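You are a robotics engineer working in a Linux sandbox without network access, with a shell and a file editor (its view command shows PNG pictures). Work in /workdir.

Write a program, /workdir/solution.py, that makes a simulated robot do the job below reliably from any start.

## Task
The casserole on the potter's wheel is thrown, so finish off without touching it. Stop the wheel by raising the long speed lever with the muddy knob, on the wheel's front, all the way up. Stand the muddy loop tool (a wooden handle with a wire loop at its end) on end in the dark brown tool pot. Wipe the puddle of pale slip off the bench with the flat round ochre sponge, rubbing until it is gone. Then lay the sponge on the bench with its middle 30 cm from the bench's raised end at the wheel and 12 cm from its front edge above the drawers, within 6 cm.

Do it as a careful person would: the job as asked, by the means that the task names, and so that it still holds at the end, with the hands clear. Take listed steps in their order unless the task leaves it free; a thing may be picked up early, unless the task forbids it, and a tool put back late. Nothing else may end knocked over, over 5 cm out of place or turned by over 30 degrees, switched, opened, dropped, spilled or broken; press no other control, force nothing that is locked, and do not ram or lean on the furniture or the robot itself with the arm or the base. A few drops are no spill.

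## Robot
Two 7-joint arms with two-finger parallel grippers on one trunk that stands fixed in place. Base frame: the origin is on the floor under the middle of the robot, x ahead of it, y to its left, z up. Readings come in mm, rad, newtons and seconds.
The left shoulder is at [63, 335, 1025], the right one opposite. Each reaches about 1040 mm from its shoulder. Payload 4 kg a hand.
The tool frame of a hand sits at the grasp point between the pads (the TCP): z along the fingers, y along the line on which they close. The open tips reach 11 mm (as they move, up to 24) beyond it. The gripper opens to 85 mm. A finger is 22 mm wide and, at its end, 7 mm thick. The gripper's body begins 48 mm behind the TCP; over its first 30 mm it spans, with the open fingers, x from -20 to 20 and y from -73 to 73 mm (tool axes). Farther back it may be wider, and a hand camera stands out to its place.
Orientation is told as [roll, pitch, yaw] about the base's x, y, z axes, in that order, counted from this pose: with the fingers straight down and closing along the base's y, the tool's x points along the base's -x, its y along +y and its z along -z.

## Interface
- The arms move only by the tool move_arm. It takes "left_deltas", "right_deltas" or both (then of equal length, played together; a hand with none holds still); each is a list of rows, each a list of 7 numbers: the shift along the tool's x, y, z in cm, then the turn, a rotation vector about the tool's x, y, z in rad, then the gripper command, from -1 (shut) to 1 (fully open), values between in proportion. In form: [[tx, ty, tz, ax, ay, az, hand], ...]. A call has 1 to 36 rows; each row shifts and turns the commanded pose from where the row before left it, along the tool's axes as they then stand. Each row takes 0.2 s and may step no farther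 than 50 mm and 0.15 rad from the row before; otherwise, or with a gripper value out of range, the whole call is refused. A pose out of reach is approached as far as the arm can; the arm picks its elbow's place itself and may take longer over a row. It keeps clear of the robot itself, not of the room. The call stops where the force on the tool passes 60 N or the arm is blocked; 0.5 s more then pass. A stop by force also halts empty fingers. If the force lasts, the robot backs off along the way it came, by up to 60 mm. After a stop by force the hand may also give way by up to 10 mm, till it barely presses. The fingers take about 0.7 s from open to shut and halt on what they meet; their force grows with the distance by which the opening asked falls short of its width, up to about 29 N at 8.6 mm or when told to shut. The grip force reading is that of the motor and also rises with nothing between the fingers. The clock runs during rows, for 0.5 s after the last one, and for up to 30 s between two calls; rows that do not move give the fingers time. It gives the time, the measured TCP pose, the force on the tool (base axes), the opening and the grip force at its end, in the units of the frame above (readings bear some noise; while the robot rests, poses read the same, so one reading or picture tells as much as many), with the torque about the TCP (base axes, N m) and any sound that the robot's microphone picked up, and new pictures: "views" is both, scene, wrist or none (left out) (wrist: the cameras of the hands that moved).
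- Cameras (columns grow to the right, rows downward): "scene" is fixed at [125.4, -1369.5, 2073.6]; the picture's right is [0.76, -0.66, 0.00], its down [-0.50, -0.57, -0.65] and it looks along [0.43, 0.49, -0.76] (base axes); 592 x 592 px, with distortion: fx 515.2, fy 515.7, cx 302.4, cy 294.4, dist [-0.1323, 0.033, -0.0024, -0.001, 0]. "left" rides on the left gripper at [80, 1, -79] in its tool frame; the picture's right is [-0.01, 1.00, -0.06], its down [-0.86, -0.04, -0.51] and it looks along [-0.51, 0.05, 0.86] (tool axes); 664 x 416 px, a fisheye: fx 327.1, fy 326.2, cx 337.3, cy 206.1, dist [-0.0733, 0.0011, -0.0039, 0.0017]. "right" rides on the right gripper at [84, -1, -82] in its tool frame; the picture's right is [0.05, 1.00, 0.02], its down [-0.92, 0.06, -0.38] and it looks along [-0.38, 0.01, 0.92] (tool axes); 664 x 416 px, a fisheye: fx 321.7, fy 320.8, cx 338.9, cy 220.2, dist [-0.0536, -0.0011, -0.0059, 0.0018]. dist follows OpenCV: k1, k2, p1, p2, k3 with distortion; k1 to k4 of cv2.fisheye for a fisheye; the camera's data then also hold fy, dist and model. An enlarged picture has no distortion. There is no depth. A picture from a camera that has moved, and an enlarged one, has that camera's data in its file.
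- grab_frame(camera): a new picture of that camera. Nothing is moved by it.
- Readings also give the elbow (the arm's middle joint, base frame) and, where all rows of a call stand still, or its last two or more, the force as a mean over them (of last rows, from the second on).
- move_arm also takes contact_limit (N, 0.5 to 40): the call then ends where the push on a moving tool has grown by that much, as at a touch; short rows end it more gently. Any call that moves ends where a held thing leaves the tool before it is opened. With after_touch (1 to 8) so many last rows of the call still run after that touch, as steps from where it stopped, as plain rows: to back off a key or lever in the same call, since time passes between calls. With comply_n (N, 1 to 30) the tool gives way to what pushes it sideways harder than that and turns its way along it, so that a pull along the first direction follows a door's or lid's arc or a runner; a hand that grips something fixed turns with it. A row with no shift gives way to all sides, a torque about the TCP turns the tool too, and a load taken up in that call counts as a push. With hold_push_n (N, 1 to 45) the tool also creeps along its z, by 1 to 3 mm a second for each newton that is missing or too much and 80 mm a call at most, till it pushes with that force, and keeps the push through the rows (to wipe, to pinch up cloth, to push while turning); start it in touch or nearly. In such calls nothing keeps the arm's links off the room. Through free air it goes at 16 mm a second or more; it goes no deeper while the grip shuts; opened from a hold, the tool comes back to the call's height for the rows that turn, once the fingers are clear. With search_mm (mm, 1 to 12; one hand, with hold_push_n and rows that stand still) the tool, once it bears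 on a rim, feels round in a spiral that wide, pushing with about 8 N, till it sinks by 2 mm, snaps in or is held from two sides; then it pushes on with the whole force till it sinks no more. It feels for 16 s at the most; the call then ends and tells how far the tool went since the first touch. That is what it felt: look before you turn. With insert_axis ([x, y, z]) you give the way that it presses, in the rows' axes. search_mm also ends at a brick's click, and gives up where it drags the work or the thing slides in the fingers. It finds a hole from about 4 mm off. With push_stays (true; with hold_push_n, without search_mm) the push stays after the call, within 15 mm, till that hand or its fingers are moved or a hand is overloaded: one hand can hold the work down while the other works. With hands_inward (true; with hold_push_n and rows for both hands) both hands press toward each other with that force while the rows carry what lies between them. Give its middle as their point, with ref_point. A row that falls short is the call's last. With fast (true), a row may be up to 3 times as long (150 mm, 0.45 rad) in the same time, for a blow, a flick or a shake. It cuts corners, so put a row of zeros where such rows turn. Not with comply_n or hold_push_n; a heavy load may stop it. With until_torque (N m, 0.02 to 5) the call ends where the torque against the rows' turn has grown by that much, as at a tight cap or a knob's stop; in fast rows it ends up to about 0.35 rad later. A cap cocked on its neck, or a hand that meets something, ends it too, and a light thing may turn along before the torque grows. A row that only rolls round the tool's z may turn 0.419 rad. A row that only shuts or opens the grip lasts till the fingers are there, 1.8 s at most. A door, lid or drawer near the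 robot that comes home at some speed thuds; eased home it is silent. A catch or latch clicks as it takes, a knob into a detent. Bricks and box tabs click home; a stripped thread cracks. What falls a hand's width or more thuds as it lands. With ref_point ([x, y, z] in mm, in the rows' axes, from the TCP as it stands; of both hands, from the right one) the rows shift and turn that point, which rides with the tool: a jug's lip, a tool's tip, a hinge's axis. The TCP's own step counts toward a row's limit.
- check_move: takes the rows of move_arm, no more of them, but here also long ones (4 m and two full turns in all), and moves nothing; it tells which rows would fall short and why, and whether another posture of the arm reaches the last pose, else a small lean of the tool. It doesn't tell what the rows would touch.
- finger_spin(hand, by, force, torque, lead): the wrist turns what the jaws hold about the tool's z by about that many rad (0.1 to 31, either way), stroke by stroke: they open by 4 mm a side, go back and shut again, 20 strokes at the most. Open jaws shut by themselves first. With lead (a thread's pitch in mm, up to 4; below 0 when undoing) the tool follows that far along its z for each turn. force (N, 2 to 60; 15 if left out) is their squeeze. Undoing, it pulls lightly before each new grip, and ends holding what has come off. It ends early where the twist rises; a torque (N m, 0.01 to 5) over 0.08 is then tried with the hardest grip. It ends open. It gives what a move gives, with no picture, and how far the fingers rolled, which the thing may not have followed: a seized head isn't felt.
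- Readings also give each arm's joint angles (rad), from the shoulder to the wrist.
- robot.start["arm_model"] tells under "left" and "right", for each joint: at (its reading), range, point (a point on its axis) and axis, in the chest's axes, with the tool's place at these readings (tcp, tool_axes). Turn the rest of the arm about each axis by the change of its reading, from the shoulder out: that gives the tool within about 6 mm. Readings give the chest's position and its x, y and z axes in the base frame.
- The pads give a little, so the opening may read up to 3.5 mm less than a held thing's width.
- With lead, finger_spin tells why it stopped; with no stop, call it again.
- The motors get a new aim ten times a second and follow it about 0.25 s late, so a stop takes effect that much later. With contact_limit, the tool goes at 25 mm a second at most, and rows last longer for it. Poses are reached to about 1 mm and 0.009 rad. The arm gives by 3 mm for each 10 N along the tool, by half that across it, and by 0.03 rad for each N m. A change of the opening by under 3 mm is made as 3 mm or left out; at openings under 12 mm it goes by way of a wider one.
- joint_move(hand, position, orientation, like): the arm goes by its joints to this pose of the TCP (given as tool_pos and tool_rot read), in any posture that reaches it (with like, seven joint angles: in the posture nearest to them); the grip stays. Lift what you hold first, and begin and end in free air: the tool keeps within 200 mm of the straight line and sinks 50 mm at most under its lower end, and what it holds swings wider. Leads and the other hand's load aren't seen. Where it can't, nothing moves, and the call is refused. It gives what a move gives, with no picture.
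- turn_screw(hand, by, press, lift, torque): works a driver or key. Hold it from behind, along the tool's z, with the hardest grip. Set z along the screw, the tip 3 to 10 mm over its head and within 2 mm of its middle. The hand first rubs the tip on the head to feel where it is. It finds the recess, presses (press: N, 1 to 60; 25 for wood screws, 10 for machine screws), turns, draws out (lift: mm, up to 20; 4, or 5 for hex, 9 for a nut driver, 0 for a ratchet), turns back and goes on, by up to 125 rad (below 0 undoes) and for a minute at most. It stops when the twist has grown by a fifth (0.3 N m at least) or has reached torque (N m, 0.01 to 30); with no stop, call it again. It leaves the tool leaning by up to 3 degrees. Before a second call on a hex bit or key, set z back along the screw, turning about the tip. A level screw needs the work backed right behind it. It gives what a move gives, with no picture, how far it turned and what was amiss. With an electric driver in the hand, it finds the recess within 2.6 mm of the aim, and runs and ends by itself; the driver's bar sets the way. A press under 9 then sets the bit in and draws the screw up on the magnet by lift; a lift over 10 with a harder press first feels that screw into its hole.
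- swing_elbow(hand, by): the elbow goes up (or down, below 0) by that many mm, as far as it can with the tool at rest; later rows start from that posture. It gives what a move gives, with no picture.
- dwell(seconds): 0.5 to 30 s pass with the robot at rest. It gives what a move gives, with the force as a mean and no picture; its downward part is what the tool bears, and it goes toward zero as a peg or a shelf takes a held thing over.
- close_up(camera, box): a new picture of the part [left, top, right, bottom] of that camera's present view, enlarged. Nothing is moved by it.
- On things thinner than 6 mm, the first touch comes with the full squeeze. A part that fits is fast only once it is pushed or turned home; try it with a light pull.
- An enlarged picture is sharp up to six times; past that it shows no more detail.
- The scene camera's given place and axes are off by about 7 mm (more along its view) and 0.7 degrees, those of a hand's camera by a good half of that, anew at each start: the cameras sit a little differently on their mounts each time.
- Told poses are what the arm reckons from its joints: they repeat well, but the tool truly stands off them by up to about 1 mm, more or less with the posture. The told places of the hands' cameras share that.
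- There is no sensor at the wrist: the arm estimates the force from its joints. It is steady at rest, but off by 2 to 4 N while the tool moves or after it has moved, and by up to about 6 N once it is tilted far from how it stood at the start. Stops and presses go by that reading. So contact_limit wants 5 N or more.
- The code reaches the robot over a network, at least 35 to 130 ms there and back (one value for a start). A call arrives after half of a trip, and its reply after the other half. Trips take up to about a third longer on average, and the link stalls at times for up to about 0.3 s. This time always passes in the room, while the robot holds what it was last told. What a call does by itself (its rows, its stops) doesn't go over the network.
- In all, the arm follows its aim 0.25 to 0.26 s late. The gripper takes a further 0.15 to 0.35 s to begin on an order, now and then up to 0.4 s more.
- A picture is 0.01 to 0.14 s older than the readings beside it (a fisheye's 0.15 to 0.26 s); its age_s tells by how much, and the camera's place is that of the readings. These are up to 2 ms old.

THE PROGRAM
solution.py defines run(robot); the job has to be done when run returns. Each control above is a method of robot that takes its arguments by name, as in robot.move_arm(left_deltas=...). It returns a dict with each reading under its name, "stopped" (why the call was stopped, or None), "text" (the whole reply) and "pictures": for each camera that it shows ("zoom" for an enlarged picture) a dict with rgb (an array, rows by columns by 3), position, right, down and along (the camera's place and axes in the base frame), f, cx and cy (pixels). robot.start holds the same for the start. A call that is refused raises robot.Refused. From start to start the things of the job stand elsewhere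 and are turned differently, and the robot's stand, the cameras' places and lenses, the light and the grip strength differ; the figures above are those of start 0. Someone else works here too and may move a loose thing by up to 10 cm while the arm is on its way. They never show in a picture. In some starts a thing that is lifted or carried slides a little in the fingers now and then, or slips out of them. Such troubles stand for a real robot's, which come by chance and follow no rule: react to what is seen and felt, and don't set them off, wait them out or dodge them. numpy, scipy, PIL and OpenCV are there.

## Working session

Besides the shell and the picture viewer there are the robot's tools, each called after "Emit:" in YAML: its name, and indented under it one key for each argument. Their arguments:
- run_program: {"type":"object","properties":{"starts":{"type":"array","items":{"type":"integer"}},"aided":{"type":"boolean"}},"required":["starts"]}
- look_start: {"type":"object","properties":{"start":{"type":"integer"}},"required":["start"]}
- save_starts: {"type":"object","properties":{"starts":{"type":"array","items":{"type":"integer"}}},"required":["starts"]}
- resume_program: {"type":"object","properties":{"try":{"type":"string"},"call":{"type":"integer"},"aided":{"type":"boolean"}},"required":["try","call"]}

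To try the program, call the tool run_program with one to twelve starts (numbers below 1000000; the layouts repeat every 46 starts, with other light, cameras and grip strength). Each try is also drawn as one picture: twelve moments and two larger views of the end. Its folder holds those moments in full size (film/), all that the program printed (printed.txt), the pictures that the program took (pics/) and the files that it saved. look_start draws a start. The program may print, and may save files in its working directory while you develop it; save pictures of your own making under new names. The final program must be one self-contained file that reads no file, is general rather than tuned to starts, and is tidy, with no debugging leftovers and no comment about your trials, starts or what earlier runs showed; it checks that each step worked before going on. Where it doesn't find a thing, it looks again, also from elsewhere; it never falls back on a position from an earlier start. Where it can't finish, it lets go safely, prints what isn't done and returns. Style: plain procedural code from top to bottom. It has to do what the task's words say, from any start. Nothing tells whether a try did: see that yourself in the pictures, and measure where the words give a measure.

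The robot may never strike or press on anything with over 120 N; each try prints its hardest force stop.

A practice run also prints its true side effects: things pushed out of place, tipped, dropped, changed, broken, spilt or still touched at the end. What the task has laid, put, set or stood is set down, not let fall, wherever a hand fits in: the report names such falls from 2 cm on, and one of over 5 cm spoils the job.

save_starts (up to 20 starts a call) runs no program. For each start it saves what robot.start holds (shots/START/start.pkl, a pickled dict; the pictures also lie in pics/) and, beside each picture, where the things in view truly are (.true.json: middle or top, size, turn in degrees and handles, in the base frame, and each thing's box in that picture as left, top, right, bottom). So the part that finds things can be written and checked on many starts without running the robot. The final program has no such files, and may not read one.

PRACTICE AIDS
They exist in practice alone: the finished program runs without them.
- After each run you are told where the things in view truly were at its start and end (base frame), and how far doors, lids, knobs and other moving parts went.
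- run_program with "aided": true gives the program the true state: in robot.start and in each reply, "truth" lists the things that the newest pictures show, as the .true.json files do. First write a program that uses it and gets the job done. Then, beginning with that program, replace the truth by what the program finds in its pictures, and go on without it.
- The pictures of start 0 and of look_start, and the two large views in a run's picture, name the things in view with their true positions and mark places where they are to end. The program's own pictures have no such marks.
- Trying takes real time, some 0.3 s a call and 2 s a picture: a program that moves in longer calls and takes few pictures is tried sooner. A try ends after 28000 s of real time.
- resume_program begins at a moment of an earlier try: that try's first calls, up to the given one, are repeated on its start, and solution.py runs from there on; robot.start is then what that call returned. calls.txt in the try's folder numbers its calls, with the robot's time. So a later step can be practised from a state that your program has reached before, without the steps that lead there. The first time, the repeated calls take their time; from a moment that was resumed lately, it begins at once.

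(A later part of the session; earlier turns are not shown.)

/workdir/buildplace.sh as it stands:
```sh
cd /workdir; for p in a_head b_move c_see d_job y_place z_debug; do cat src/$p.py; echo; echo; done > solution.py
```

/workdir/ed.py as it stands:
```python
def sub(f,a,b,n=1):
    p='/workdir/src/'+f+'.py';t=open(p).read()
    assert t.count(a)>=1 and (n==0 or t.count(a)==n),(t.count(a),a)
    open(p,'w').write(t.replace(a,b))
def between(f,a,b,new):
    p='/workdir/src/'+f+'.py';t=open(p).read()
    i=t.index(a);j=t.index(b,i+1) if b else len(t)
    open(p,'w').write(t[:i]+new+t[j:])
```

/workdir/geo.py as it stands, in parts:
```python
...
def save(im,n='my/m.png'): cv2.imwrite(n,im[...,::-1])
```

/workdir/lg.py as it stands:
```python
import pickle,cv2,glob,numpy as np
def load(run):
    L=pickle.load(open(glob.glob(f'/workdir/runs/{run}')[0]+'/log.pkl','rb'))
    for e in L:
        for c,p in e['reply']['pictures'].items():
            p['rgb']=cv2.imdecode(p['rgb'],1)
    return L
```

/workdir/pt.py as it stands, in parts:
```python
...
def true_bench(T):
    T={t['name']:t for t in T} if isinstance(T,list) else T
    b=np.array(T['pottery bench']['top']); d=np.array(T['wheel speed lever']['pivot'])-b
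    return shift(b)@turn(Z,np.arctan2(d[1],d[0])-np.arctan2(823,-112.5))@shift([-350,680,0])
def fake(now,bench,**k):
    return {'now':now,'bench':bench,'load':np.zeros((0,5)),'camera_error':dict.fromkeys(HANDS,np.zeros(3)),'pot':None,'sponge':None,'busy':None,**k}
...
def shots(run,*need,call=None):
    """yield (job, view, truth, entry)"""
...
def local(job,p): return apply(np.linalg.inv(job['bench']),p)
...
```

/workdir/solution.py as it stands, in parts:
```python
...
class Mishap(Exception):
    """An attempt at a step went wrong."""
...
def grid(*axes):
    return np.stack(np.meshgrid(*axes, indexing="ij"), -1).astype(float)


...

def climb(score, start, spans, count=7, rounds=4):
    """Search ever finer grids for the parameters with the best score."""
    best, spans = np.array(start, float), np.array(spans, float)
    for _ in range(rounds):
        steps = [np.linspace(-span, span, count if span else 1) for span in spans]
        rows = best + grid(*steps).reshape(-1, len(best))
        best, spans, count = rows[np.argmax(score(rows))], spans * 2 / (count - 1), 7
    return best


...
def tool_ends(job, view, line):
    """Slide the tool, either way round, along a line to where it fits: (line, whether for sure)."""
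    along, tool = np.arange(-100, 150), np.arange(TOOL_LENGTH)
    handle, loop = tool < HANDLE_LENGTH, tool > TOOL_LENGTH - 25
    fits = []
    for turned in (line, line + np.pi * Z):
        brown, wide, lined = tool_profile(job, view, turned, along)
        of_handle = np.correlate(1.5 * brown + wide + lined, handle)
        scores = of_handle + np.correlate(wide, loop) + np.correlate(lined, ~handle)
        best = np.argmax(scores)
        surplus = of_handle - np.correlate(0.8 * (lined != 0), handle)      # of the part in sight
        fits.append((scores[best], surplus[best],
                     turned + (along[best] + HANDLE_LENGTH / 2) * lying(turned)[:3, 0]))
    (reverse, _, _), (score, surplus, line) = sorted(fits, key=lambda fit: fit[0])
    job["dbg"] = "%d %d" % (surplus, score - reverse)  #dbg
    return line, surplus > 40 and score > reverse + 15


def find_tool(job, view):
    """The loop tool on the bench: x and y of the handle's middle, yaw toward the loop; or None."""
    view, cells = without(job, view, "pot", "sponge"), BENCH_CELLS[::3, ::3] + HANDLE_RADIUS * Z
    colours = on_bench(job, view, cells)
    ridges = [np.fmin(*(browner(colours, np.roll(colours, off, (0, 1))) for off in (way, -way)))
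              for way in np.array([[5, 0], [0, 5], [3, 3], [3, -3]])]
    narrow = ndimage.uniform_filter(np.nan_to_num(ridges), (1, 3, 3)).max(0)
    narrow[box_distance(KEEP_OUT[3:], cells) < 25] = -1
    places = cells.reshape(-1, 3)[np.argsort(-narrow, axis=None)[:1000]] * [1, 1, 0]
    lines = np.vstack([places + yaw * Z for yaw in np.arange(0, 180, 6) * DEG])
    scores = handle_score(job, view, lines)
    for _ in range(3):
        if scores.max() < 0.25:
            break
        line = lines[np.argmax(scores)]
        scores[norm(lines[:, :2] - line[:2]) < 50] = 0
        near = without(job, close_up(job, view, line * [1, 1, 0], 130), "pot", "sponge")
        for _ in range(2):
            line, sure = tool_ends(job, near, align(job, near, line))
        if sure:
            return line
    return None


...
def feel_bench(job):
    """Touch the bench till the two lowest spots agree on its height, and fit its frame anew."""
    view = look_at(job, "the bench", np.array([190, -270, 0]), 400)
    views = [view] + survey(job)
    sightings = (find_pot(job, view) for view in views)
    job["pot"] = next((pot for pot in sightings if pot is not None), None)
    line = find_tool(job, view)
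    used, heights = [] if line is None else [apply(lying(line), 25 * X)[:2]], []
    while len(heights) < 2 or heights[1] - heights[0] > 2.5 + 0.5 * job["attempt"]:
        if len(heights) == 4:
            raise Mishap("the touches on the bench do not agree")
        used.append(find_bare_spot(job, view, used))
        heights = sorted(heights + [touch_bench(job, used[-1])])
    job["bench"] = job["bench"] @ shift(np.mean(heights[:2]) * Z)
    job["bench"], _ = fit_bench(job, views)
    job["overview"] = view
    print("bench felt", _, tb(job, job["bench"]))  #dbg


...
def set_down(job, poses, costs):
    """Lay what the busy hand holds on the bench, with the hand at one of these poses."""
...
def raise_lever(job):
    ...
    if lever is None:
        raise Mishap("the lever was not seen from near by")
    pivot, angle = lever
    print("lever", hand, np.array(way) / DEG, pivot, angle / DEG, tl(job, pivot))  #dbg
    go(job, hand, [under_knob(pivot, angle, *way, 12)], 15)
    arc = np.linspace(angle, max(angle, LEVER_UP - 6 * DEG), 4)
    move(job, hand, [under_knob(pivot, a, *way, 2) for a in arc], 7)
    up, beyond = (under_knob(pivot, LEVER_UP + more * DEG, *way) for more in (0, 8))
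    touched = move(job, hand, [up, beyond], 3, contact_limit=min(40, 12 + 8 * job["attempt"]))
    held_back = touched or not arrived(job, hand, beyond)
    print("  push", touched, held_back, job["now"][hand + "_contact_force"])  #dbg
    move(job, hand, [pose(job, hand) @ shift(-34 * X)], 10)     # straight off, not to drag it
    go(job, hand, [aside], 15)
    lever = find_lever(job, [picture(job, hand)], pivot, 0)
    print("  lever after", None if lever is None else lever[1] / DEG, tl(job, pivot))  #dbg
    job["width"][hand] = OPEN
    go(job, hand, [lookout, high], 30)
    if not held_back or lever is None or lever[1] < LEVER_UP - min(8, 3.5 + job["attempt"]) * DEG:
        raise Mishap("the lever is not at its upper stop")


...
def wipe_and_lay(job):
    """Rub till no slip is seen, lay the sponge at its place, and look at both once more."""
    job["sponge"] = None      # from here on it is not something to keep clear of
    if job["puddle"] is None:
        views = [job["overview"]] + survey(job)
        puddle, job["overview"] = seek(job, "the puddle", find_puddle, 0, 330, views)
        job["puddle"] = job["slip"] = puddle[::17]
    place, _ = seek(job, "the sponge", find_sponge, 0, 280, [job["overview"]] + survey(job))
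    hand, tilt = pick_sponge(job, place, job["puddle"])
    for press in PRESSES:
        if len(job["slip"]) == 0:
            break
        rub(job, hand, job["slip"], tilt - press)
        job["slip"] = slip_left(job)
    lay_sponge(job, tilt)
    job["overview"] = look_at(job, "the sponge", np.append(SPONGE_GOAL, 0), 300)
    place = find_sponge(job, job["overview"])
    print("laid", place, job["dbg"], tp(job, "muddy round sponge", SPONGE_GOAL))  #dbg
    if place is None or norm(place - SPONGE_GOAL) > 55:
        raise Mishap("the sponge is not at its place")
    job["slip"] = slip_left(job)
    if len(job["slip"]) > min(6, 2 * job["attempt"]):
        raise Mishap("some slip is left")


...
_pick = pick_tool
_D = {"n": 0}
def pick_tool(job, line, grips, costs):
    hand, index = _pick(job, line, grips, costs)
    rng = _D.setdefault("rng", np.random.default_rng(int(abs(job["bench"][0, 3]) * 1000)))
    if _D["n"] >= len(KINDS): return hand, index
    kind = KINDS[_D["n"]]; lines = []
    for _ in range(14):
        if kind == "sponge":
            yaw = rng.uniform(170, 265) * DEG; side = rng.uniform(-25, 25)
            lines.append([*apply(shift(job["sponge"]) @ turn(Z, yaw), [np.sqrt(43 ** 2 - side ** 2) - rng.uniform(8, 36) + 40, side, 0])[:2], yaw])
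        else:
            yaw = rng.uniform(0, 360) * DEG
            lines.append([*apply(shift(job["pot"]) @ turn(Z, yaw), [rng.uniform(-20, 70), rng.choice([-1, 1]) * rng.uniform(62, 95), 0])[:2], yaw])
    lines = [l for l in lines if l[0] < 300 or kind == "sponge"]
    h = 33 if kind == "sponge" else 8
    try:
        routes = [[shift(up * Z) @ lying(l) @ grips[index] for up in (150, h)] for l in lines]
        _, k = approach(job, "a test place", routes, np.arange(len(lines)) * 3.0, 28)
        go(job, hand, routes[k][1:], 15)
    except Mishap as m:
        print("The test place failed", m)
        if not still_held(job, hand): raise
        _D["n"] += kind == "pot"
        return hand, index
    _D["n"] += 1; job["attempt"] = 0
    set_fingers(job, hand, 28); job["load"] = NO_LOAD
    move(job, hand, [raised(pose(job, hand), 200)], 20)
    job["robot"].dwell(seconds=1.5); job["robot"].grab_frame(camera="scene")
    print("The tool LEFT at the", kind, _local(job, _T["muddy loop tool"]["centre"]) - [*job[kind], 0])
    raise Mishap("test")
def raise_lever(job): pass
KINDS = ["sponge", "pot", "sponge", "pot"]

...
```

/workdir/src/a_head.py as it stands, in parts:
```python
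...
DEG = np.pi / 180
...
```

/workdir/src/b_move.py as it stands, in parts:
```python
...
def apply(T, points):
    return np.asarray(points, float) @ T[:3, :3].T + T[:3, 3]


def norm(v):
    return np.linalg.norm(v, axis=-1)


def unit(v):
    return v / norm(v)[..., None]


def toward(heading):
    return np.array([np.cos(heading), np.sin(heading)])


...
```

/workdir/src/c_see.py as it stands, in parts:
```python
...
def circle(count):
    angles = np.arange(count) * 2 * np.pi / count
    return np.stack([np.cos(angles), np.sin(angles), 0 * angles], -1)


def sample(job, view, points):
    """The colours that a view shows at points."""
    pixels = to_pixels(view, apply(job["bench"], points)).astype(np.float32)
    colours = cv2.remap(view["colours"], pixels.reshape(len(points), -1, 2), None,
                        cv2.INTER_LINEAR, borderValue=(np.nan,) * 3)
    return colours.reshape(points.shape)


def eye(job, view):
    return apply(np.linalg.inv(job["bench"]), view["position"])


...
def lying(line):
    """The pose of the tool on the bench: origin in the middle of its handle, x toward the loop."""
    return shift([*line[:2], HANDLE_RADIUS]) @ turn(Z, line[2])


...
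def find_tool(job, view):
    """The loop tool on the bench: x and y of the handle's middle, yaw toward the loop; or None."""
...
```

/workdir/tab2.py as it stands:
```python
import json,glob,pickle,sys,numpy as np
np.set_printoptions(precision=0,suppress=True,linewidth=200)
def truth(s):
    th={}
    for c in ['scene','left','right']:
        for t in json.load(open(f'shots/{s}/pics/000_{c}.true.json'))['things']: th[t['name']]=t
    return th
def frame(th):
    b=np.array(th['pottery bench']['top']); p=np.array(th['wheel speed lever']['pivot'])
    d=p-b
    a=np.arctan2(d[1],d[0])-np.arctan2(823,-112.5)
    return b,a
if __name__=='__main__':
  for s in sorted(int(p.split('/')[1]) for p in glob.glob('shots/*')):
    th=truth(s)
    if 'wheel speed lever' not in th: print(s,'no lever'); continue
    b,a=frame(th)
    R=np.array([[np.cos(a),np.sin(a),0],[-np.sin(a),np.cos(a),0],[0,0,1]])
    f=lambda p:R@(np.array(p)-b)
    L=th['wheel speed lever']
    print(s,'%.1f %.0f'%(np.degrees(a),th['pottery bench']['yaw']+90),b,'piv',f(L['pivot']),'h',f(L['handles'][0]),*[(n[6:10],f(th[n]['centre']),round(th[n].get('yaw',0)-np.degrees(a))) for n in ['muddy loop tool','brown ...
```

Emit:
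run_program:
  starts: [78,47,50,56,61,66,72,87]
  aided: true

```text
start 78: the program ran to its end; ended at 207 s after 101 calls; force stops 0; side effects: none; picture: runs/040_start78/film.png
truly, at the start (base frame, mm): wheel speed lever middle [630.0, 221.0, 538.0], turned to 20.0 degrees (shut 0.0, open 30.0); muddy loop tool middle [512.0, -224.0, 718.0], turned 86.0 degrees; brown tool pot middle [628.0, -286.0, 768.0], turned 138.0 degrees; muddy round sponge middle [722.0, -39.0, 722.0]; pottery bench top [790.0, -634.0, 710.0], turned -86.0 degrees
truly, at the end (base frame, mm): wheel speed lever middle [630.0, 221.0, 538.0], turned to 20.0 degrees (shut 0.0, open 30.0); muddy loop tool middle [639.0, -303.0, 781.0], turned 129.0 degrees; brown tool pot middle [628.0, -286.0, 768.0], turned 138.0 degrees; muddy round sponge middle [521.0, -258.0, 722.0]; pottery bench top [790.0, -634.0, 710.0], turned -86.0 degrees
truly, parts that move: wheel speed lever turns from 0 (shut) to 30 (open) degrees: 20 at the start, 20 to 20 on the way, 20 at the end; calliper leg turns from 0 (shut) to 70 (open) degrees: 0 at the start, 0 to 0 on the way, 0 at the end; top bench drawer slides from 0 (shut) to 360 (open) mm: 0 at the start, 0 to 0 on the way, 0 at the end; middle bench drawer slides from 0 (shut) to 360 (open) mm: 0 at the start, 0 to 0 on the way, 0 at the end; banding wheel top turns from 0 (shut) to 360 (open) degrees: -0 at the start, -0 to -0 on the way, -0 at the end
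The test place failed no arm reaches a test place
Done.

start 47: the program ran to its end; ended at 1082 s after 659 calls; force stops 0; side effects: none; picture: runs/040_start47/film.png
truly, at the start (base frame, mm): wheel speed lever middle [519.0, 156.0, 544.0], turned to 20.0 degrees (shut 0.0, open 30.0); muddy loop tool middle [362.0, -283.0, 724.0], turned 14.0 degrees; brown tool pot middle [436.0, -464.0, 775.0], turned 16.0 degrees; muddy round sponge middle [585.0, -112.0, 729.0]; pottery bench top [595.0, -710.0, 717.0], turned -91.0 degrees; middle-sized clay ball middle [625.0, -340.0, 748.0]; pointed wooden rib middle [644.0, -177.0, 720.0], turned -91.0 degrees; plaster block middle [714.0, -238.0, 734.0], turned -80.0 degrees; small clay ball middle [742.0, -368.0, 745.0]; wet clay dab middle [553.0, -41.0, 730.0]; small clay lump middle [700.0, -158.0, 731.0]; calliper leg middle [530.0, -595.0, 725.0], turned to 0.0 degrees (shut 0.0, open 70.0)
truly, at the end (base frame, mm): wheel speed lever middle [519.0, 156.0, 544.0], turned to 20.0 degrees (shut 0.0, open 30.0); muddy loop tool middle [432.0, -486.0, 788.0], turned 76.0 degrees; brown tool pot middle [437.0, -463.0, 775.0], turned 16.0 degrees; muddy round sponge middle [379.0, -323.0, 728.0]; pottery bench top [595.0, -710.0, 717.0], turned -91.0 degrees
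truly, parts that move: wheel speed lever turns from 0 (shut) to 30 (open) degrees: 20 at the start, 20 to 20 on the way, 20 at the end; calliper leg turns from 0 (shut) to 70 (open) degrees: 0 at the start, 0 to 0 on the way, 0 at the end; top bench drawer slides from 0 (shut) to 360 (open) mm: 0 at the start, 0 to 0 on the way, 0 at the end; banding wheel top turns from 0 (shut) to 360 (open) degrees: -0 at the start, -0 to -0 on the way, -0 at the end; middle bench drawer slides from 0 (shut) to 360 (open) mm: 0 at the start, 0 to 0 on the way, 0 at the end; wheel reverse switch turns from 0 (shut) to 24 (open) degrees: -0 at the start, -0 to -0 on the way, -0 at the end; wheel power switch turns from 0 (shut) to 24 (open) degrees: 24 at the start, 24 to 24 on the way, 24 at the end
The tool LEFT at the sponge [-94.8  -2.1  15.5]
The attempt failed: test
The tool LEFT at the pot [75.3 86.3  6.5]
The attempt failed: test
The test place failed stopped in row 6 (right hand): the held thing left the tool; the commanded pose is now the measured one
The attempt failed: stopped in row 6 (right hand): the held thing left the tool; the commanded pose is now the measured one
The tool LEFT at the sponge [-77.3   5.5  18.5]
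The attempt failed: test
The attempt failed: the loop tool was not found
The attempt failed: the loop tool was not found
The attempt failed: the loop tool was not found
The attempt failed: the loop tool was not found
The attempt failed: the loop tool was not found
The attempt failed: the loop tool was not found
The attempt failed: the loop tool was not found
The attempt failed: the loop tool was not found
The attempt failed: the loop tool was not found
The tool LEFT at the pot [-106.9  -47.     7.5]
The attempt failed: test
The attempt failed: the loop tool had to be laid down for a better grip
The attempt failed: stopped (left hand): the held thing left the tool; the commanded pose is now the measured one
Done.

start 50: the program ran to its end; ended at 216 s after 107 calls; force stops 0; side effects: none; picture: runs/040_start50/film.png
truly, at the start (base frame, mm): wheel speed lever middle [703.0, 246.0, 547.0], turned to 20.0 degrees (shut 0.0, open 30.0); muddy loop tool middle [482.0, -231.0, 727.0], turned 48.0 degrees; brown tool pot middle [617.0, -317.0, 777.0], turned 146.0 degrees; muddy round sponge middle [743.0, -27.0, 731.0]; pottery bench top [698.0, -624.0, 719.0], turned -96.0 degrees; wet clay dab middle [718.0, 47.0, 732.0]
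truly, at the end (base frame, mm): wheel speed lever middle [703.0, 246.0, 547.0], turned to 20.0 degrees (shut 0.0, open 30.0); muddy loop tool middle [632.0, -334.0, 791.0], turned 139.0 degrees; brown tool pot middle [617.0, -317.0, 777.0], turned 146.0 degrees; muddy round sponge middle [512.0, -219.0, 731.0]; pottery bench top [698.0, -624.0, 719.0], turned -96.0 degrees
truly, parts that move: wheel speed lever turns from 0 (shut) to 30 (open) degrees: 20 at the start, 20 to 20 on the way, 20 at the end; calliper leg turns from 0 (shut) to 70 (open) degrees: 0 at the start, 0 to 0 on the way, 0 at the end; top bench drawer slides from 0 (shut) to 360 (open) mm: 0 at the start, 0 to 0 on the way, 0 at the end; middle bench drawer slides from 0 (shut) to 360 (open) mm: 0 at the start, 0 to 0 on the way, 0 at the end; banding wheel top turns from 0 (shut) to 360 (open) degrees: -0 at the start, -0 to -0 on the way, -0 at the end; wheel power switch turns from 0 (shut) to 24 (open) degrees: 24 at the start, 24 to 24 on the way, 24 at the end
The test place failed no arm reaches a test place
Done.

start 56: the program ran to its end; ended at 221 s after 108 calls; force stops 0; side effects: none; picture: runs/040_start56/film.png
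truly, at the start (base frame, mm): wheel speed lever middle [872.0, 247.0, 538.0], turned to 20.0 degrees (shut 0.0, open 30.0); muddy loop tool middle [616.0, -346.0, 718.0], turned -145.0 degrees; brown tool pot middle [788.0, -349.0, 768.0], turned -100.0 degrees; muddy round sponge middle [927.0, -23.0, 722.0]; pottery bench top [914.0, -622.0, 711.0], turned -93.0 degrees
truly, at the end (base frame, mm): wheel speed lever middle [872.0, 247.0, 538.0], turned to 20.0 degrees (shut 0.0, open 30.0); muddy loop tool middle [809.0, -340.0, 782.0], turned -141.0 degrees; brown tool pot middle [788.0, -349.0, 768.0], turned -100.0 degrees; muddy round sponge middle [696.0, -221.0, 722.0]; pottery bench top [914.0, -622.0, 711.0], turned -93.0 degrees
truly, parts that move: wheel speed lever turns from 0 (shut) to 30 (open) degrees: 20 at the start, 20 to 20 on the way, 20 at the end; calliper leg turns from 0 (shut) to 70 (open) degrees: 0 at the start, 0 to 0 on the way, 0 at the end; top bench drawer slides from 0 (shut) to 360 (open) mm: 0 at the start, 0 to 0 on the way, 0 at the end; middle bench drawer slides from 0 (shut) to 360 (open) mm: 0 at the start, 0 to 0 on the way, 0 at the end; wheel power switch turns from 0 (shut) to 24 (open) degrees: 24 at the start, 24 to 24 on the way, 24 at the end; banding wheel top turns from 0 (shut) to 360 (open) degrees: -0 at the start, -0 to -0 on the way, -0 at the end
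The test place failed no arm reaches a test place
Done.

start 61: the program ran to its end; ended at 587 s after 325 calls; force stops 0; side effects: none; picture: runs/040_start61/film.png
truly, at the start (base frame, mm): wheel speed lever middle [566.0, 148.0, 536.0], turned to 20.0 degrees (shut 0.0, open 30.0); muddy loop tool middle [369.0, -402.0, 716.0], turned -125.0 degrees; brown tool pot middle [545.0, -463.0, 766.0], turned -83.0 degrees; muddy round sponge middle [646.0, -116.0, 720.0]; pottery bench top [687.0, -713.0, 708.0], turned -88.0 degrees; wet clay dab middle [610.0, -47.0, 721.0]
truly, at the end (base frame, mm): wheel speed lever middle [566.0, 148.0, 536.0], turned to 20.0 degrees (shut 0.0, open 30.0); muddy loop tool middle [550.0, -481.0, 779.0], turned 105.0 degrees; brown tool pot middle [545.0, -463.0, 766.0], turned -83.0 degrees; muddy round sponge middle [444.0, -343.0, 720.0]; pottery bench top [687.0, -713.0, 708.0], turned -88.0 degrees
truly, parts that move: wheel speed lever turns from 0 (shut) to 30 (open) degrees: 20 at the start, 20 to 20 on the way, 20 at the end; calliper leg turns from 0 (shut) to 70 (open) degrees: 0 at the start, 0 to 0 on the way, 0 at the end; top bench drawer slides from 0 (shut) to 360 (open) mm: 0 at the start, 0 to 0 on the way, 0 at the end; banding wheel top turns from 0 (shut) to 360 (open) degrees: -0 at the start, -0 to -0 on the way, -0 at the end; middle bench drawer slides from 0 (shut) to 360 (open) mm: 0 at the start, 0 to 0 on the way, 0 at the end
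The tool LEFT at the sponge [ -2.6 -80.6  17.3]
The attempt failed: test
The tool LEFT at the pot [41.1 83.7  7.3]
The attempt failed: test
The tool LEFT at the sponge [-30.  -75.4  19.3]
The attempt failed: test
The attempt failed: the loop tool was not found
The tool LEFT at the pot [19.2 96.4  7.3]
The attempt failed: test
The attempt failed: the loop tool has moved
Done.

start 66: the program ran to its end; ended at 267 s after 128 calls; force stops 0; side effects: none; picture: runs/040_start66/film.png
truly, at the start (base frame, mm): wheel speed lever middle [660.0, 97.0, 538.0], turned to 20.0 degrees (shut 0.0, open 30.0); muddy loop tool middle [520.0, -400.0, 718.0], turned 18.0 degrees; brown tool pot middle [617.0, -527.0, 769.0], turned -119.0 degrees; muddy round sponge middle [729.0, -171.0, 723.0]; pottery bench top [747.0, -769.0, 711.0], turned -90.0 degrees
truly, at the end (base frame, mm): wheel speed lever middle [660.0, 97.0, 538.0], turned to 20.0 degrees (shut 0.0, open 30.0); muddy loop tool middle [620.0, -547.0, 782.0], turned 104.0 degrees; brown tool pot middle [617.0, -527.0, 769.0], turned -119.0 degrees; muddy round sponge middle [522.0, -390.0, 722.0]; pottery bench top [747.0, -769.0, 711.0], turned -90.0 degrees
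truly, parts that move: wheel speed lever turns from 0 (shut) to 30 (open) degrees: 20 at the start, 20 to 20 on the way, 20 at the end; calliper leg turns from 0 (shut) to 70 (open) degrees: 0 at the start, 0 to 0 on the way, 0 at the end; top bench drawer slides from 0 (shut) to 360 (open) mm: 0 at the start, 0 to 0 on the way, 0 at the end; middle bench drawer slides from 0 (shut) to 360 (open) mm: 0 at the start, 0 to 0 on the way, 0 at the end; banding wheel top turns from 0 (shut) to 360 (open) degrees: -0 at the start, -0 to -0 on the way, -0 at the end; wheel power switch turns from 0 (shut) to 24 (open) degrees: 24 at the start, 24 to 24 on the way, 24 at the end
The attempt failed: the loop tool has moved
The test place failed no arm reaches a test place
Done.

start 72: the program ran to its end; ended at 251 s after 121 calls; force stops 0; side effects: none; picture: runs/040_start72/film.png
truly, at the start (base frame, mm): wheel speed lever middle [561.0, 158.0, 542.0], turned to 20.0 degrees (shut 0.0, open 30.0); muddy loop tool middle [383.0, -318.0, 722.0], turned -30.0 degrees; brown tool pot middle [568.0, -348.0, 772.0], turned 113.0 degrees; muddy round sponge middle [640.0, -106.0, 726.0]; pottery bench top [681.0, -703.0, 715.0], turned -88.0 degrees; wet clay dab middle [605.0, -37.0, 728.0]
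truly, at the end (base frame, mm): wheel speed lever middle [561.0, 158.0, 542.0], turned to 20.0 degrees (shut 0.0, open 30.0); muddy loop tool middle [584.0, -359.0, 785.0], turned 161.0 degrees; brown tool pot middle [568.0, -348.0, 772.0], turned 113.0 degrees; muddy round sponge middle [440.0, -332.0, 726.0]; pottery bench top [681.0, -703.0, 715.0], turned -88.0 degrees
truly, parts that move: wheel speed lever turns from 0 (shut) to 30 (open) degrees: 20 at the start, 20 to 20 on the way, 20 at the end; calliper leg turns from 0 (shut) to 70 (open) degrees: 0 at the start, 0 to 0 on the way, 0 at the end; top bench drawer slides from 0 (shut) to 360 (open) mm: 0 at the start, 0 to 0 on the way, 0 at the end; banding wheel top turns from 0 (shut) to 360 (open) degrees: -0 at the start, -0 to -0 on the way, -0 at the end; middle bench drawer slides from 0 (shut) to 360 (open) mm: 0 at the start, 0 to 0 on the way, 0 at the end; wheel reverse switch turns from 0 (shut) to 24 (open) degrees: -0 at the start, -0 to -0 on the way, -0 at the end; wheel power switch turns from 0 (shut) to 24 (open) degrees: 24 at the start, 24 to 24 on the way, 24 at the end
The test place failed no arm reaches a test place
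Done.

start 87: the program ran to its end; ended at 215 s after 102 calls; force stops 0; side effects: none; picture: runs/040_start87/film.png
truly, at the start (base frame, mm): wheel speed lever middle [816.0, -322.0, 548.0], turned to 20.0 degrees (shut 0.0, open 30.0); muddy loop tool middle [347.0, -624.0, 728.0], turned -122.0 degrees; brown tool pot middle [422.0, -758.0, 778.0], turned -60.0 degrees; muddy round sponge middle [696.0, -571.0, 732.0]; pottery bench top [323.0, -1039.0, 721.0], turned -131.0 degrees; middle-sized clay ball middle [581.0, -772.0, 752.0]; wet clay dab middle [717.0, -496.0, 734.0]; pointed wooden rib middle [700.0, -658.0, 724.0], turned -131.0 degrees
truly, at the end (base frame, mm): wheel speed lever middle [816.0, -322.0, 548.0], turned to 20.0 degrees (shut 0.0, open 30.0); muddy loop tool middle [437.0, -745.0, 791.0], turned -136.0 degrees; brown tool pot middle [422.0, -758.0, 778.0], turned -60.0 degrees; muddy round sponge middle [399.0, -595.0, 732.0]; pottery bench top [323.0, -1039.0, 721.0], turned -131.0 degrees
truly, parts that move: wheel speed lever turns from 0 (shut) to 30 (open) degrees: 20 at the start, 20 to 20 on the way, 20 at the end; calliper leg turns from 0 (shut) to 70 (open) degrees: 0 at the start, 0 to 0 on the way, 0 at the end; top bench drawer slides from 0 (shut) to 360 (open) mm: 0 at the start, 0 to 0 on the way, 0 at the end; middle bench drawer slides from 0 (shut) to 360 (open) mm: 0 at the start, 0 to 0 on the way, 0 at the end; banding wheel top turns from 0 (shut) to 360 (open) degrees: -0 at the start, -0 to -0 on the way, -0 at the end; wheel reverse switch turns from 0 (shut) to 24 (open) degrees: -0 at the start, -0 to -0 on the way, -0 at the end; wheel power switch turns from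 0 (shut) to 24 (open) degrees: 24 at the start, 24 to 24 on the way, 24 at the end
The test place failed no arm reaches a test place
Done.
```

```bash
cd /workdir && cat > t8.py <<'E'
from pt import *
import pt,sys,warnings; warnings.simplefilter('ignore')
from PIL import Image
ims=[]
te,hs=pt.tool_ends,pt.handle_score
for run in sys.argv[1:]:
    S=list(shots(run,'stand_tool','seek','!look_into_pot')); last=None;k=0
    for i,(job,v,tr,e) in enumerate(S):
        t=tr['muddy loop tool']; c=local(job,t['centre'])
        if c[2]<11 or e['call']!='grab_frame': continue
        k=k+1 if last is not None and norm(c-last)<2 else 0; last=c
        if k==0 or k>3 : continue
        yaw=t['yaw']*DEG-np.arctan2(job['bench'][1,0],job['bench'][0,0]); line=np.array([*(c[:2]-24.5*toward(yaw)),yaw])
        job['sponge']=local(job,tr['muddy round sponge']['centre'])[:2]
        zs=[]
        for s in S[i+1:]:
            if s[3]['call']!='close_up': break
            zs.append(s[1])
        if k==2: ims+=[v['rgb'][:,124:540]]+[z['rgb'] for z in zs[:1]]
        def cu(job,view,place,r):
            print('cand',place[:2],end=' ')
            for z in zs:
                if np.isfinite(sample(job,z,place+60*circle(8))).mean()>.7: return z
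            print('nozoom',end=' '); return view
        def te2(job,v,l):
            r=te(job,v,l); print(apply(np.linalg.inv(lying(line)),r[0]*[1,1,0])[:2].astype(int),int(((r[0][2]-yaw)/DEG+180)%360-180),job['dbg'],end=' | '); return r
        def hs2(*a):
            s=hs(*a); print('%.2f'%s.max(),end=' '); return s
        pt.close_up,pt.tool_ends,pt.handle_score=cu,te2,hs2
        print(run[9:],e['n'],'slant %.0f'%(np.arccos(unit(eye(job,v)-c)[2])/DEG),end=' '); print(pt.find_tool(job,v) is not None)
W=Image.new('RGB',(300*4,300*((len(ims)+3)//4)))
for i,im in enumerate(ims):
    im=Image.fromarray(im); im.thumbnail((300,300)); W.paste(im,((i%4)*300,(i//4)*300))
W.save('my/a.png')
E
python t8.py 040_start47 040_start61
```

```text
47 68 slant 37 0.39 cand [237. -82.] [ 7 -7] -159 3 17 | [ -2 -14] 9 18 16 | False
47 72 slant 11 0.32 cand [255. -85.] [-3 -2] 3 53 39 | [-5 -2] 2 48 40 | True
47 178 slant 39 0.24 False
47 181 slant 12 0.26 cand [237. -79.] [-1 -3] 0 40 7 | [-3 -4] 1 46 19 | True
47 185 slant 46 0.21 False
61 66 slant 40 0.35 cand [ 318. -187.] [-3 12] -8 27 47 | [-2 11] -11 54 27 | True
61 70 slant 6 0.46 cand [ 327. -166.] [1 1] -1 93 35 | [2 1] 0 95 35 | True
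61 138 slant 39 0.24 False
61 141 slant 10 0.35 cand [ 297. -151.] [0 4] -5 88 11 | [0 4] -6 88 2 | False
61 145 slant 39 0.32 cand [ 297. -151.] [-6 -7] 5 50 50 | [-3 -6] 5 49 40 | True
```

View /workdir/my/a.png

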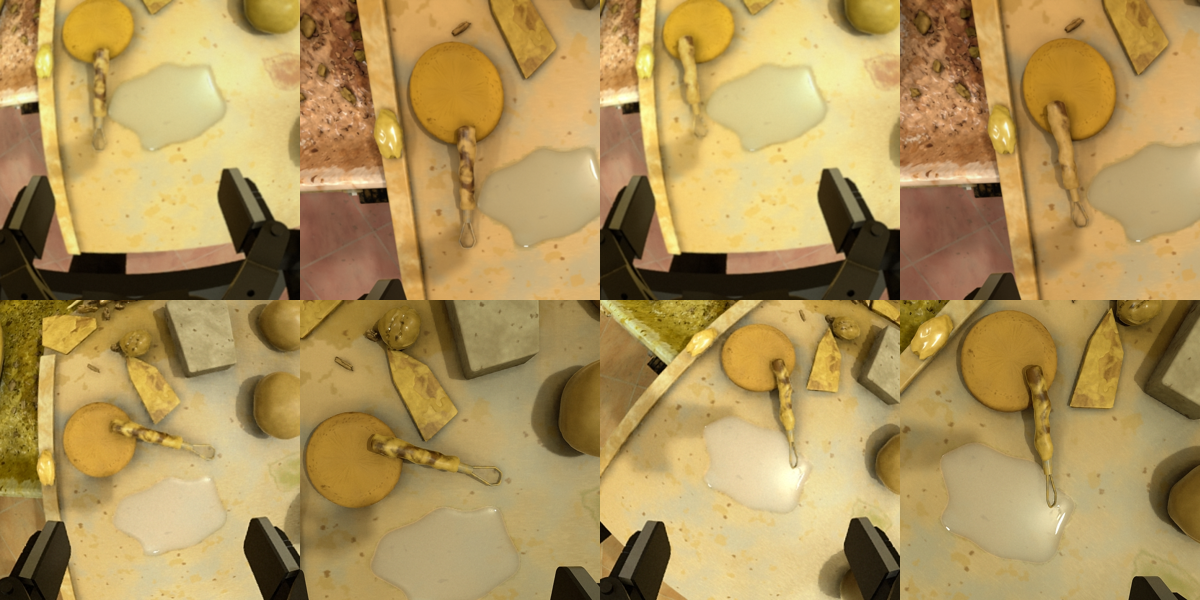

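```bash
cd /workdir && python - <<'E'
from ed import *
sub('c_see','''    return line, surplus > 40 and score > reverse + 15
''','''    return line, surplus > relaxing(job, 40, 28) and score - reverse > relaxing(job, 15, 6)
''')
sub('c_see','scores.max() < 0.25','scores.max() < relaxing(job, 0.25, 0.2)')
sub('c_see','''def climb(score''','''def relaxing(job, strict, lenient):
    """A limit that gives way as attempts at a step keep failing."""
    return np.interp(job["attempt"], [0, 4], [strict, lenient])


def climb(score''')
sub('d_job','LEVER_UP - min(8, 3.5 + job["attempt"]) * DEG','LEVER_UP - relaxing(job, 3.5, 7.5) * DEG')
sub('d_job','min(40, 12 + 8 * job["attempt"])','relaxing(job, 12, 40)')
sub('d_job','2.5 + 0.5 * job["attempt"]','relaxing(job, 2.5, 5)')
sub('d_job','min(6, 2 * job["attempt"])','relaxing(job, 0, 8)')
sub('c_see','return np.interp(job["attempt"], [0, 4], [strict, lenient])','return strict + (lenient - strict) * min(1, job["attempt"] / 4)')
sub('y_place','''    hand, index = _pick(job''','''    if _D["n"] < len(KINDS) and KINDS[_D["n"]] == "sponge": costs = costs + 20 * (np.arange(len(costs)) < 30)[:, None]
    hand, index = _pick(job''')
sub('y_place','''        _D["n"] += kind == "pot"
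        return hand, index
''','''        _D["fails"] = _D.get("fails", 0) + 1; _D["n"] += _D["fails"] > 2; job["attempt"] = 0
        lines = grid([110], [-200, -260], np.arange(0, 360, 30) * DEG).reshape(-1, 3)
        set_down(job, np.array([lying(l) for l in lines]) @ grips[index], -5 * np.cos(lines[:, 2] - 220 * DEG))
        raise Mishap("test turned")
''')
sub('y_place','KINDS = ["sponge", "pot", "sponge", "pot"]','KINDS = ["pot", "sponge", "pot", "sponge"]')
E
bash buildplace.sh; python -m py_compile solution.py; python mock.py 3
```

```text
3 DONE
```

Emit:
run_program:
  starts: [78,50,56,66,72,87]
  aided: true

```text
start 78: the program ran to its end; ended at 593 s after 376 calls; force stops 0; side effects: none; picture: runs/041_start78/film.png
truly, at the start (base frame, mm): wheel speed lever middle [630.0, 221.0, 538.0], turned to 20.0 degrees (shut 0.0, open 30.0); muddy loop tool middle [512.0, -224.0, 718.0], turned 86.0 degrees; brown tool pot middle [628.0, -286.0, 768.0], turned 138.0 degrees; muddy round sponge middle [722.0, -39.0, 722.0]; pottery bench top [790.0, -634.0, 710.0], turned -86.0 degrees
truly, at the end (base frame, mm): wheel speed lever middle [630.0, 221.0, 538.0], turned to 20.0 degrees (shut 0.0, open 30.0); muddy loop tool middle [649.0, -289.0, 783.0], turned -6.0 degrees; brown tool pot middle [628.0, -286.0, 768.0], turned 138.0 degrees; muddy round sponge middle [522.0, -258.0, 722.0]; pottery bench top [790.0, -634.0, 710.0], turned -86.0 degrees
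truly, parts that move: wheel speed lever turns from 0 (shut) to 30 (open) degrees: 20 at the start, 20 to 20 on the way, 20 at the end; calliper leg turns from 0 (shut) to 70 (open) degrees: 0 at the start, 0 to 0 on the way, 0 at the end; top bench drawer slides from 0 (shut) to 360 (open) mm: 0 at the start, 0 to 0 on the way, 0 at the end; middle bench drawer slides from 0 (shut) to 360 (open) mm: 0 at the start, 0 to 0 on the way, 0 at the end; banding wheel top turns from 0 (shut) to 360 (open) degrees: -0 at the start, -0 to -0 on the way, -0 at the end
The tool LEFT at the pot [-43.8  68.6   7.5]
The attempt failed: test
The attempt failed: the loop tool has moved
The test place failed no arm reaches a test place
The attempt failed: test turned
The tool LEFT at the sponge [-59.2 -69.   16.5]
The attempt failed: test
The tool LEFT at the pot [-90.2  73.7   7.5]
The attempt failed: test
The tool LEFT at the sponge [-70.  -16.9  20.5]
The attempt failed: test
The attempt failed: the loop tool was not found
The attempt failed: the loop tool was not found
Done.

start 50: the program ran to its end; ended at 1172 s after 774 calls; force stops 0; side effects: none; picture: runs/041_start50/film.png
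truly, at the start (base frame, mm): wheel speed lever middle [703.0, 246.0, 547.0], turned to 20.0 degrees (shut 0.0, open 30.0); muddy loop tool middle [482.0, -231.0, 727.0], turned 48.0 degrees; brown tool pot middle [617.0, -317.0, 777.0], turned 146.0 degrees; muddy round sponge middle [743.0, -27.0, 731.0]; pottery bench top [698.0, -624.0, 719.0], turned -96.0 degrees; wet clay dab middle [718.0, 47.0, 732.0]
truly, at the end (base frame, mm): wheel speed lever middle [703.0, 246.0, 547.0], turned to 20.0 degrees (shut 0.0, open 30.0); muddy loop tool middle [634.0, -326.0, 790.0], turned 149.0 degrees; brown tool pot middle [617.0, -317.0, 777.0], turned 146.0 degrees; muddy round sponge middle [510.0, -218.0, 731.0]; pottery bench top [698.0, -624.0, 719.0], turned -96.0 degrees
truly, parts that move: wheel speed lever turns from 0 (shut) to 30 (open) degrees: 20 at the start, 20 to 20 on the way, 20 at the end; calliper leg turns from 0 (shut) to 70 (open) degrees: 0 at the start, 0 to 0 on the way, 0 at the end; top bench drawer slides from 0 (shut) to 360 (open) mm: 0 at the start, 0 to 0 on the way, 0 at the end; middle bench drawer slides from 0 (shut) to 360 (open) mm: 0 at the start, 0 to 0 on the way, 0 at the end; banding wheel top turns from 0 (shut) to 360 (open) degrees: -0 at the start, -0 to -0 on the way, -0 at the end; wheel power switch turns from 0 (shut) to 24 (open) degrees: 24 at the start, 24 to 24 on the way, 24 at the end; kitchen scale tare button slides from 0 (shut) to 2 (open) mm: -0 at the start, -0 to -0 on the way, -0 at the end
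The test place failed no arm reaches a test place
The attempt failed: test turned
The test place failed stopped in row 5 (right hand): the held thing left the tool; the commanded pose is now the measured one
The attempt failed: stopped in row 5 (right hand): the held thing left the tool; the commanded pose is now the measured one
The tool LEFT at the pot [-0.7 91.6  7.2]
The attempt failed: test
The test place failed no arm reaches a test place
The attempt failed: test turned
The attempt failed: the arm fell short
The tool LEFT at the sponge [-76.1   8.7  18.2]
The attempt failed: test
The attempt failed: the loop tool was not found
The attempt failed: the loop tool was not found
The attempt failed: the loop tool was not found
The tool LEFT at the pot [-60.2  70.9   7.2]
The attempt failed: test
The tool LEFT at the sponge [-71.2 -26.6  20.2]
The attempt failed: test
The attempt failed: the loop tool was not found
The attempt failed: the loop tool was not found
The attempt failed: the loop tool was not found
The attempt failed: the loop tool was not found
The attempt failed: the loop tool was not found
The attempt failed: the loop tool was not found
The attempt failed: the loop tool had to be laid down for a better grip
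Done.

start 56: the program ran to its end; ended at 553 s after 326 calls; force stops 0; side effects: none; picture: runs/041_start56/film.png
truly, at the start (base frame, mm): wheel speed lever middle [872.0, 247.0, 538.0], turned to 20.0 degrees (shut 0.0, open 30.0); muddy loop tool middle [616.0, -346.0, 718.0], turned -145.0 degrees; brown tool pot middle [788.0, -349.0, 768.0], turned -100.0 degrees; muddy round sponge middle [927.0, -23.0, 722.0]; pottery bench top [914.0, -622.0, 711.0], turned -93.0 degrees
truly, at the end (base frame, mm): wheel speed lever middle [872.0, 247.0, 538.0], turned to 20.0 degrees (shut 0.0, open 30.0); muddy loop tool middle [803.0, -361.0, 780.0], turned 147.0 degrees; brown tool pot middle [791.0, -349.0, 768.0], turned -98.0 degrees; muddy round sponge middle [695.0, -222.0, 722.0]; pottery bench top [914.0, -622.0, 711.0], turned -93.0 degrees
truly, parts that move: wheel speed lever turns from 0 (shut) to 30 (open) degrees: 20 at the start, 20 to 20 on the way, 20 at the end; calliper leg turns from 0 (shut) to 70 (open) degrees: 0 at the start, 0 to 0 on the way, 0 at the end; top bench drawer slides from 0 (shut) to 360 (open) mm: 0 at the start, 0 to 0 on the way, 0 at the end; middle bench drawer slides from 0 (shut) to 360 (open) mm: 0 at the start, 0 to 0 on the way, 0 at the end; wheel power switch turns from 0 (shut) to 24 (open) degrees: 24 at the start, 24 to 24 on the way, 24 at the end; banding wheel top turns from 0 (shut) to 360 (open) degrees: -0 at the start, -0 to -0 on the way, -0 at the end
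The test place failed no arm reaches a test place
The attempt failed: test turned
The tool LEFT at the pot [-66.7  18.9   6.2]
The attempt failed: test
The test place failed no arm reaches a test place
The attempt failed: test turned
The test place failed no arm reaches a test place
The attempt failed: test turned
The test place failed no arm reaches a test place
The attempt failed: test turned
The test place failed no arm reaches a test place
The attempt failed: test turned
Done.

start 66: the program ran to its end; ended at 798 s after 500 calls; force stops 0; side effects: none; picture: runs/041_start66/film.png
truly, at the start (base frame, mm): wheel speed lever middle [660.0, 97.0, 538.0], turned to 20.0 degrees (shut 0.0, open 30.0); muddy loop tool middle [520.0, -400.0, 718.0], turned 18.0 degrees; brown tool pot middle [617.0, -527.0, 769.0], turned -119.0 degrees; muddy round sponge middle [729.0, -171.0, 723.0]; pottery bench top [747.0, -769.0, 711.0], turned -90.0 degrees
truly, at the end (base frame, mm): wheel speed lever middle [660.0, 97.0, 538.0], turned to 20.0 degrees (shut 0.0, open 30.0); muddy loop tool middle [584.0, -542.0, 780.0], turned -125.0 degrees; brown tool pot middle [576.0, -556.0, 769.0], turned -122.0 degrees; muddy round sponge middle [518.0, -388.0, 722.0]; pottery bench top [747.0, -769.0, 711.0], turned -90.0 degrees
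truly, parts that move: wheel speed lever turns from 0 (shut) to 30 (open) degrees: 20 at the start, 20 to 20 on the way, 20 at the end; calliper leg turns from 0 (shut) to 70 (open) degrees: 0 at the start, 0 to 0 on the way, 0 at the end; top bench drawer slides from 0 (shut) to 360 (open) mm: 0 at the start, 0 to 0 on the way, 0 at the end; middle bench drawer slides from 0 (shut) to 360 (open) mm: 0 at the start, 0 to 0 on the way, 0 at the end; banding wheel top turns from 0 (shut) to 360 (open) degrees: -0 at the start, -0 to -0 on the way, -0 at the end; wheel power switch turns from 0 (shut) to 24 (open) degrees: 24 at the start, 24 to 24 on the way, 24 at the end; kitchen scale tare button slides from 0 (shut) to 2 (open) mm: -0 at the start, -0 to -0 on the way, -0 at the end
The test place failed stopped in row 1 (right hand): the held thing left the tool; the commanded pose is now the measured one
The attempt failed: stopped in row 1 (right hand): the held thing left the tool; the commanded pose is now the measured one
The test place failed no arm reaches a test place
The attempt failed: test turned
The tool LEFT at the pot [ 51.  -76.4  10.9]
The attempt failed: test
The test place failed no arm reaches a test place
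The attempt failed: test turned
The tool LEFT at the sponge [-73.7 -37.3  17.9]
The attempt failed: test
The tool LEFT at the pot [-111.7    5.6    6.9]
The attempt failed: test
The tool LEFT at the sponge [-67.   33.7  18.9]
The attempt failed: test
The attempt failed: stopped in row 5 (right hand): the held thing left the tool; the commanded pose is now the measured one
The attempt failed: the loop tool had to be laid down for a better grip
The attempt failed: stopped in row 8 (right hand): the held thing left the tool; the commanded pose is now the measured one
Done.

start 72: the program ran to its end; ended at 596 s after 351 calls; force stops 0; side effects: none; picture: runs/041_start72/film.png
truly, at the start (base frame, mm): wheel speed lever middle [561.0, 158.0, 542.0], turned to 20.0 degrees (shut 0.0, open 30.0); muddy loop tool middle [383.0, -318.0, 722.0], turned -30.0 degrees; brown tool pot middle [568.0, -348.0, 772.0], turned 113.0 degrees; muddy round sponge middle [640.0, -106.0, 726.0]; pottery bench top [681.0, -703.0, 715.0], turned -88.0 degrees; wet clay dab middle [605.0, -37.0, 728.0]
truly, at the end (base frame, mm): wheel speed lever middle [561.0, 158.0, 542.0], turned to 20.0 degrees (shut 0.0, open 30.0); muddy loop tool middle [570.0, -369.0, 785.0], turned 97.0 degrees; brown tool pot middle [569.0, -350.0, 772.0], turned 114.0 degrees; muddy round sponge middle [440.0, -331.0, 726.0]; pottery bench top [681.0, -703.0, 715.0], turned -88.0 degrees
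truly, parts that move: wheel speed lever turns from 0 (shut) to 30 (open) degrees: 20 at the start, 20 to 20 on the way, 20 at the end; calliper leg turns from 0 (shut) to 70 (open) degrees: 0 at the start, 0 to 0 on the way, 0 at the end; top bench drawer slides from 0 (shut) to 360 (open) mm: 0 at the start, 0 to 0 on the way, 0 at the end; banding wheel top turns from 0 (shut) to 360 (open) degrees: -0 at the start, -0 to -0 on the way, -0 at the end; middle bench drawer slides from 0 (shut) to 360 (open) mm: 0 at the start, 0 to 0 on the way, 0 at the end; wheel reverse switch turns from 0 (shut) to 24 (open) degrees: -0 at the start, -0 to -0 on the way, -0 at the end; wheel power switch turns from 0 (shut) to 24 (open) degrees: 24 at the start, 24 to 24 on the way, 24 at the end
The test place failed no arm reaches a test place
The attempt failed: test turned
The test place failed no arm reaches a test place
The attempt failed: test turned
The tool LEFT at the pot [48.9 89.5  7.8]
The attempt failed: test
The tool LEFT at the sponge [-113.1  -38.2    7.8]
The attempt failed: test
The tool LEFT at the pot [-52.2  62.7   7.8]
The attempt failed: test
The test place failed no arm reaches a test place
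The attempt failed: test turned
Done.

start 87: the program ran to its end; ended at 565 s after 350 calls; force stops 0; side effects: none; picture: runs/041_start87/film.png
truly, at the start (base frame, mm): wheel speed lever middle [816.0, -322.0, 548.0], turned to 20.0 degrees (shut 0.0, open 30.0); muddy loop tool middle [347.0, -624.0, 728.0], turned -122.0 degrees; brown tool pot middle [422.0, -758.0, 778.0], turned -60.0 degrees; muddy round sponge middle [696.0, -571.0, 732.0]; pottery bench top [323.0, -1039.0, 721.0], turned -131.0 degrees; middle-sized clay ball middle [581.0, -772.0, 752.0]; wet clay dab middle [717.0, -496.0, 734.0]; pointed wooden rib middle [700.0, -658.0, 724.0], turned -131.0 degrees
truly, at the end (base frame, mm): wheel speed lever middle [816.0, -322.0, 548.0], turned to 20.0 degrees (shut 0.0, open 30.0); muddy loop tool middle [421.0, -777.0, 791.0], turned 86.0 degrees; brown tool pot middle [422.0, -758.0, 778.0], turned -60.0 degrees; muddy round sponge middle [399.0, -596.0, 732.0]; pottery bench top [323.0, -1039.0, 721.0], turned -131.0 degrees
truly, parts that move: wheel speed lever turns from 0 (shut) to 30 (open) degrees: 20 at the start, 20 to 20 on the way, 20 at the end; calliper leg turns from 0 (shut) to 70 (open) degrees: 0 at the start, 0 to 0 on the way, 0 at the end; top bench drawer slides from 0 (shut) to 360 (open) mm: 0 at the start, 0 to 0 on the way, 0 at the end; banding wheel top turns from 0 (shut) to 360 (open) degrees: -0 at the start, -0 to -0 on the way, -0 at the end; middle bench drawer slides from 0 (shut) to 360 (open) mm: 0 at the start, 0 to 0 on the way, 0 at the end; wheel reverse switch turns from 0 (shut) to 24 (open) degrees: -0 at the start, -0 to -0 on the way, -0 at the end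; wheel power switch turns from 0 (shut) to 24 (open) degrees: 24 at the start, 24 to 24 on the way, 24 at the end
The tool LEFT at the pot [-55.1 -70.6   7. ]
The attempt failed: test
The test place failed no arm reaches a test place
The attempt failed: test turned
The tool LEFT at the sponge [ -8.7 -89.9  16. ]
The attempt failed: test
The tool LEFT at the pot [-76.3  92.6   7. ]
The attempt failed: test
The attempt failed: stopped in row 1 (right hand): the held thing left the tool; the commanded pose is now the measured one
The tool LEFT at the sponge [-89.6  -0.9  17. ]
The attempt failed: test
The attempt failed: the loop tool had to be laid down for a better grip
Done.
```

```bash
cd /workdir && python - <<'E'
from pt import *
L=load('041_start66'); B=true_bench(L[0]['reply']['truth']); job=fake(None,B); last=None
for n,e in enumerate(L):
    r=e['reply']
    if 'right_tool_pos' in r: now=r
    for t in r.get('truth',[]):
        if t['name']=='brown tool pot':
            c=local(job,t['centre'])
            if last is None or norm(c-last)>2: print(n,e['call'],e['stack'][:4],c,'hands',local(job,now['right_tool_pos']),local(job,now['left_tool_pos']),'seen before at call',locals().get('ln'))
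            last=c;ln=n
E
grep -B6 -A3 "fell short" runs/041_start50/out.txt | cut -c1-220; python t8.py 041_start50 041_start78
```

```text
0 start ['run', '<module>', '_run_code', '_run_module_as_main'] [ 218.4 -438.9   58. ] hands [  15.5 -263.5  392.4] [ 48.7 176.9 409.8] seen before at call None
68 move_arm ['play', 'move', 'approach', 'pick_tool'] [ 171.5 -461.2   58. ] hands [ 170.5 -362.7  156. ] [-76.8 588.2 429.2] seen before at call 67
72 move_arm ['play', 'move', 'go', 'creep'] [ 175.6 -470.2   58. ] hands [ 171.1 -363.7   48.1] [-76.9 588.3 429.2] seen before at call 71
124 move_arm ['play', 'move', 'go', 'pick_tool'] [ 178.6 -469.1   58. ] hands [ 180.6 -561.2   33.3] [-76.8 588.2 429.2] seen before at call 123
   raised to 190
The test place failed no arm reaches a test place
  held? 15.1 21.5
   approach a place on the bench right  -3.3
The attempt failed: test turned
   #167 t=268.8 move_arm right hand out of reach, approached as far as the arm can: row 9 (row 9: joint 6, 7 at its end (1 is at the shoulder); short by 7.0 mm and 0.105 rad)
The attempt failed: the arm fell short
   #169 t=271.6 move_arm right hand out of reach, approached as far as the arm can: row 1 (row 1: joint 6, 7 at its end (1 is at the shoulder); short by 11.0 mm and 0.0 rad)
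   approach the pot left  2.4
  seek the pot [ 233.6 -384.7  115. ] left [ 232. -384.  115.] [ 0 69]
50 225 slant 42 0.27 Traceback (most recent call last):
  File "/workdir/t8.py", line 30, in <module>
    print(run[9:],e['n'],'slant %.0f'%(np.arccos(unit(eye(job,v)-c)[2])/DEG),end=' '); print(pt.find_tool(job,v) is not None)
                                                                                             ~~~~~~~~~~~~^^^^^^^
  File "c_see", line 393, in find_tool
  File "c_see", line 133, in relaxing
KeyError: 'attempt'
```

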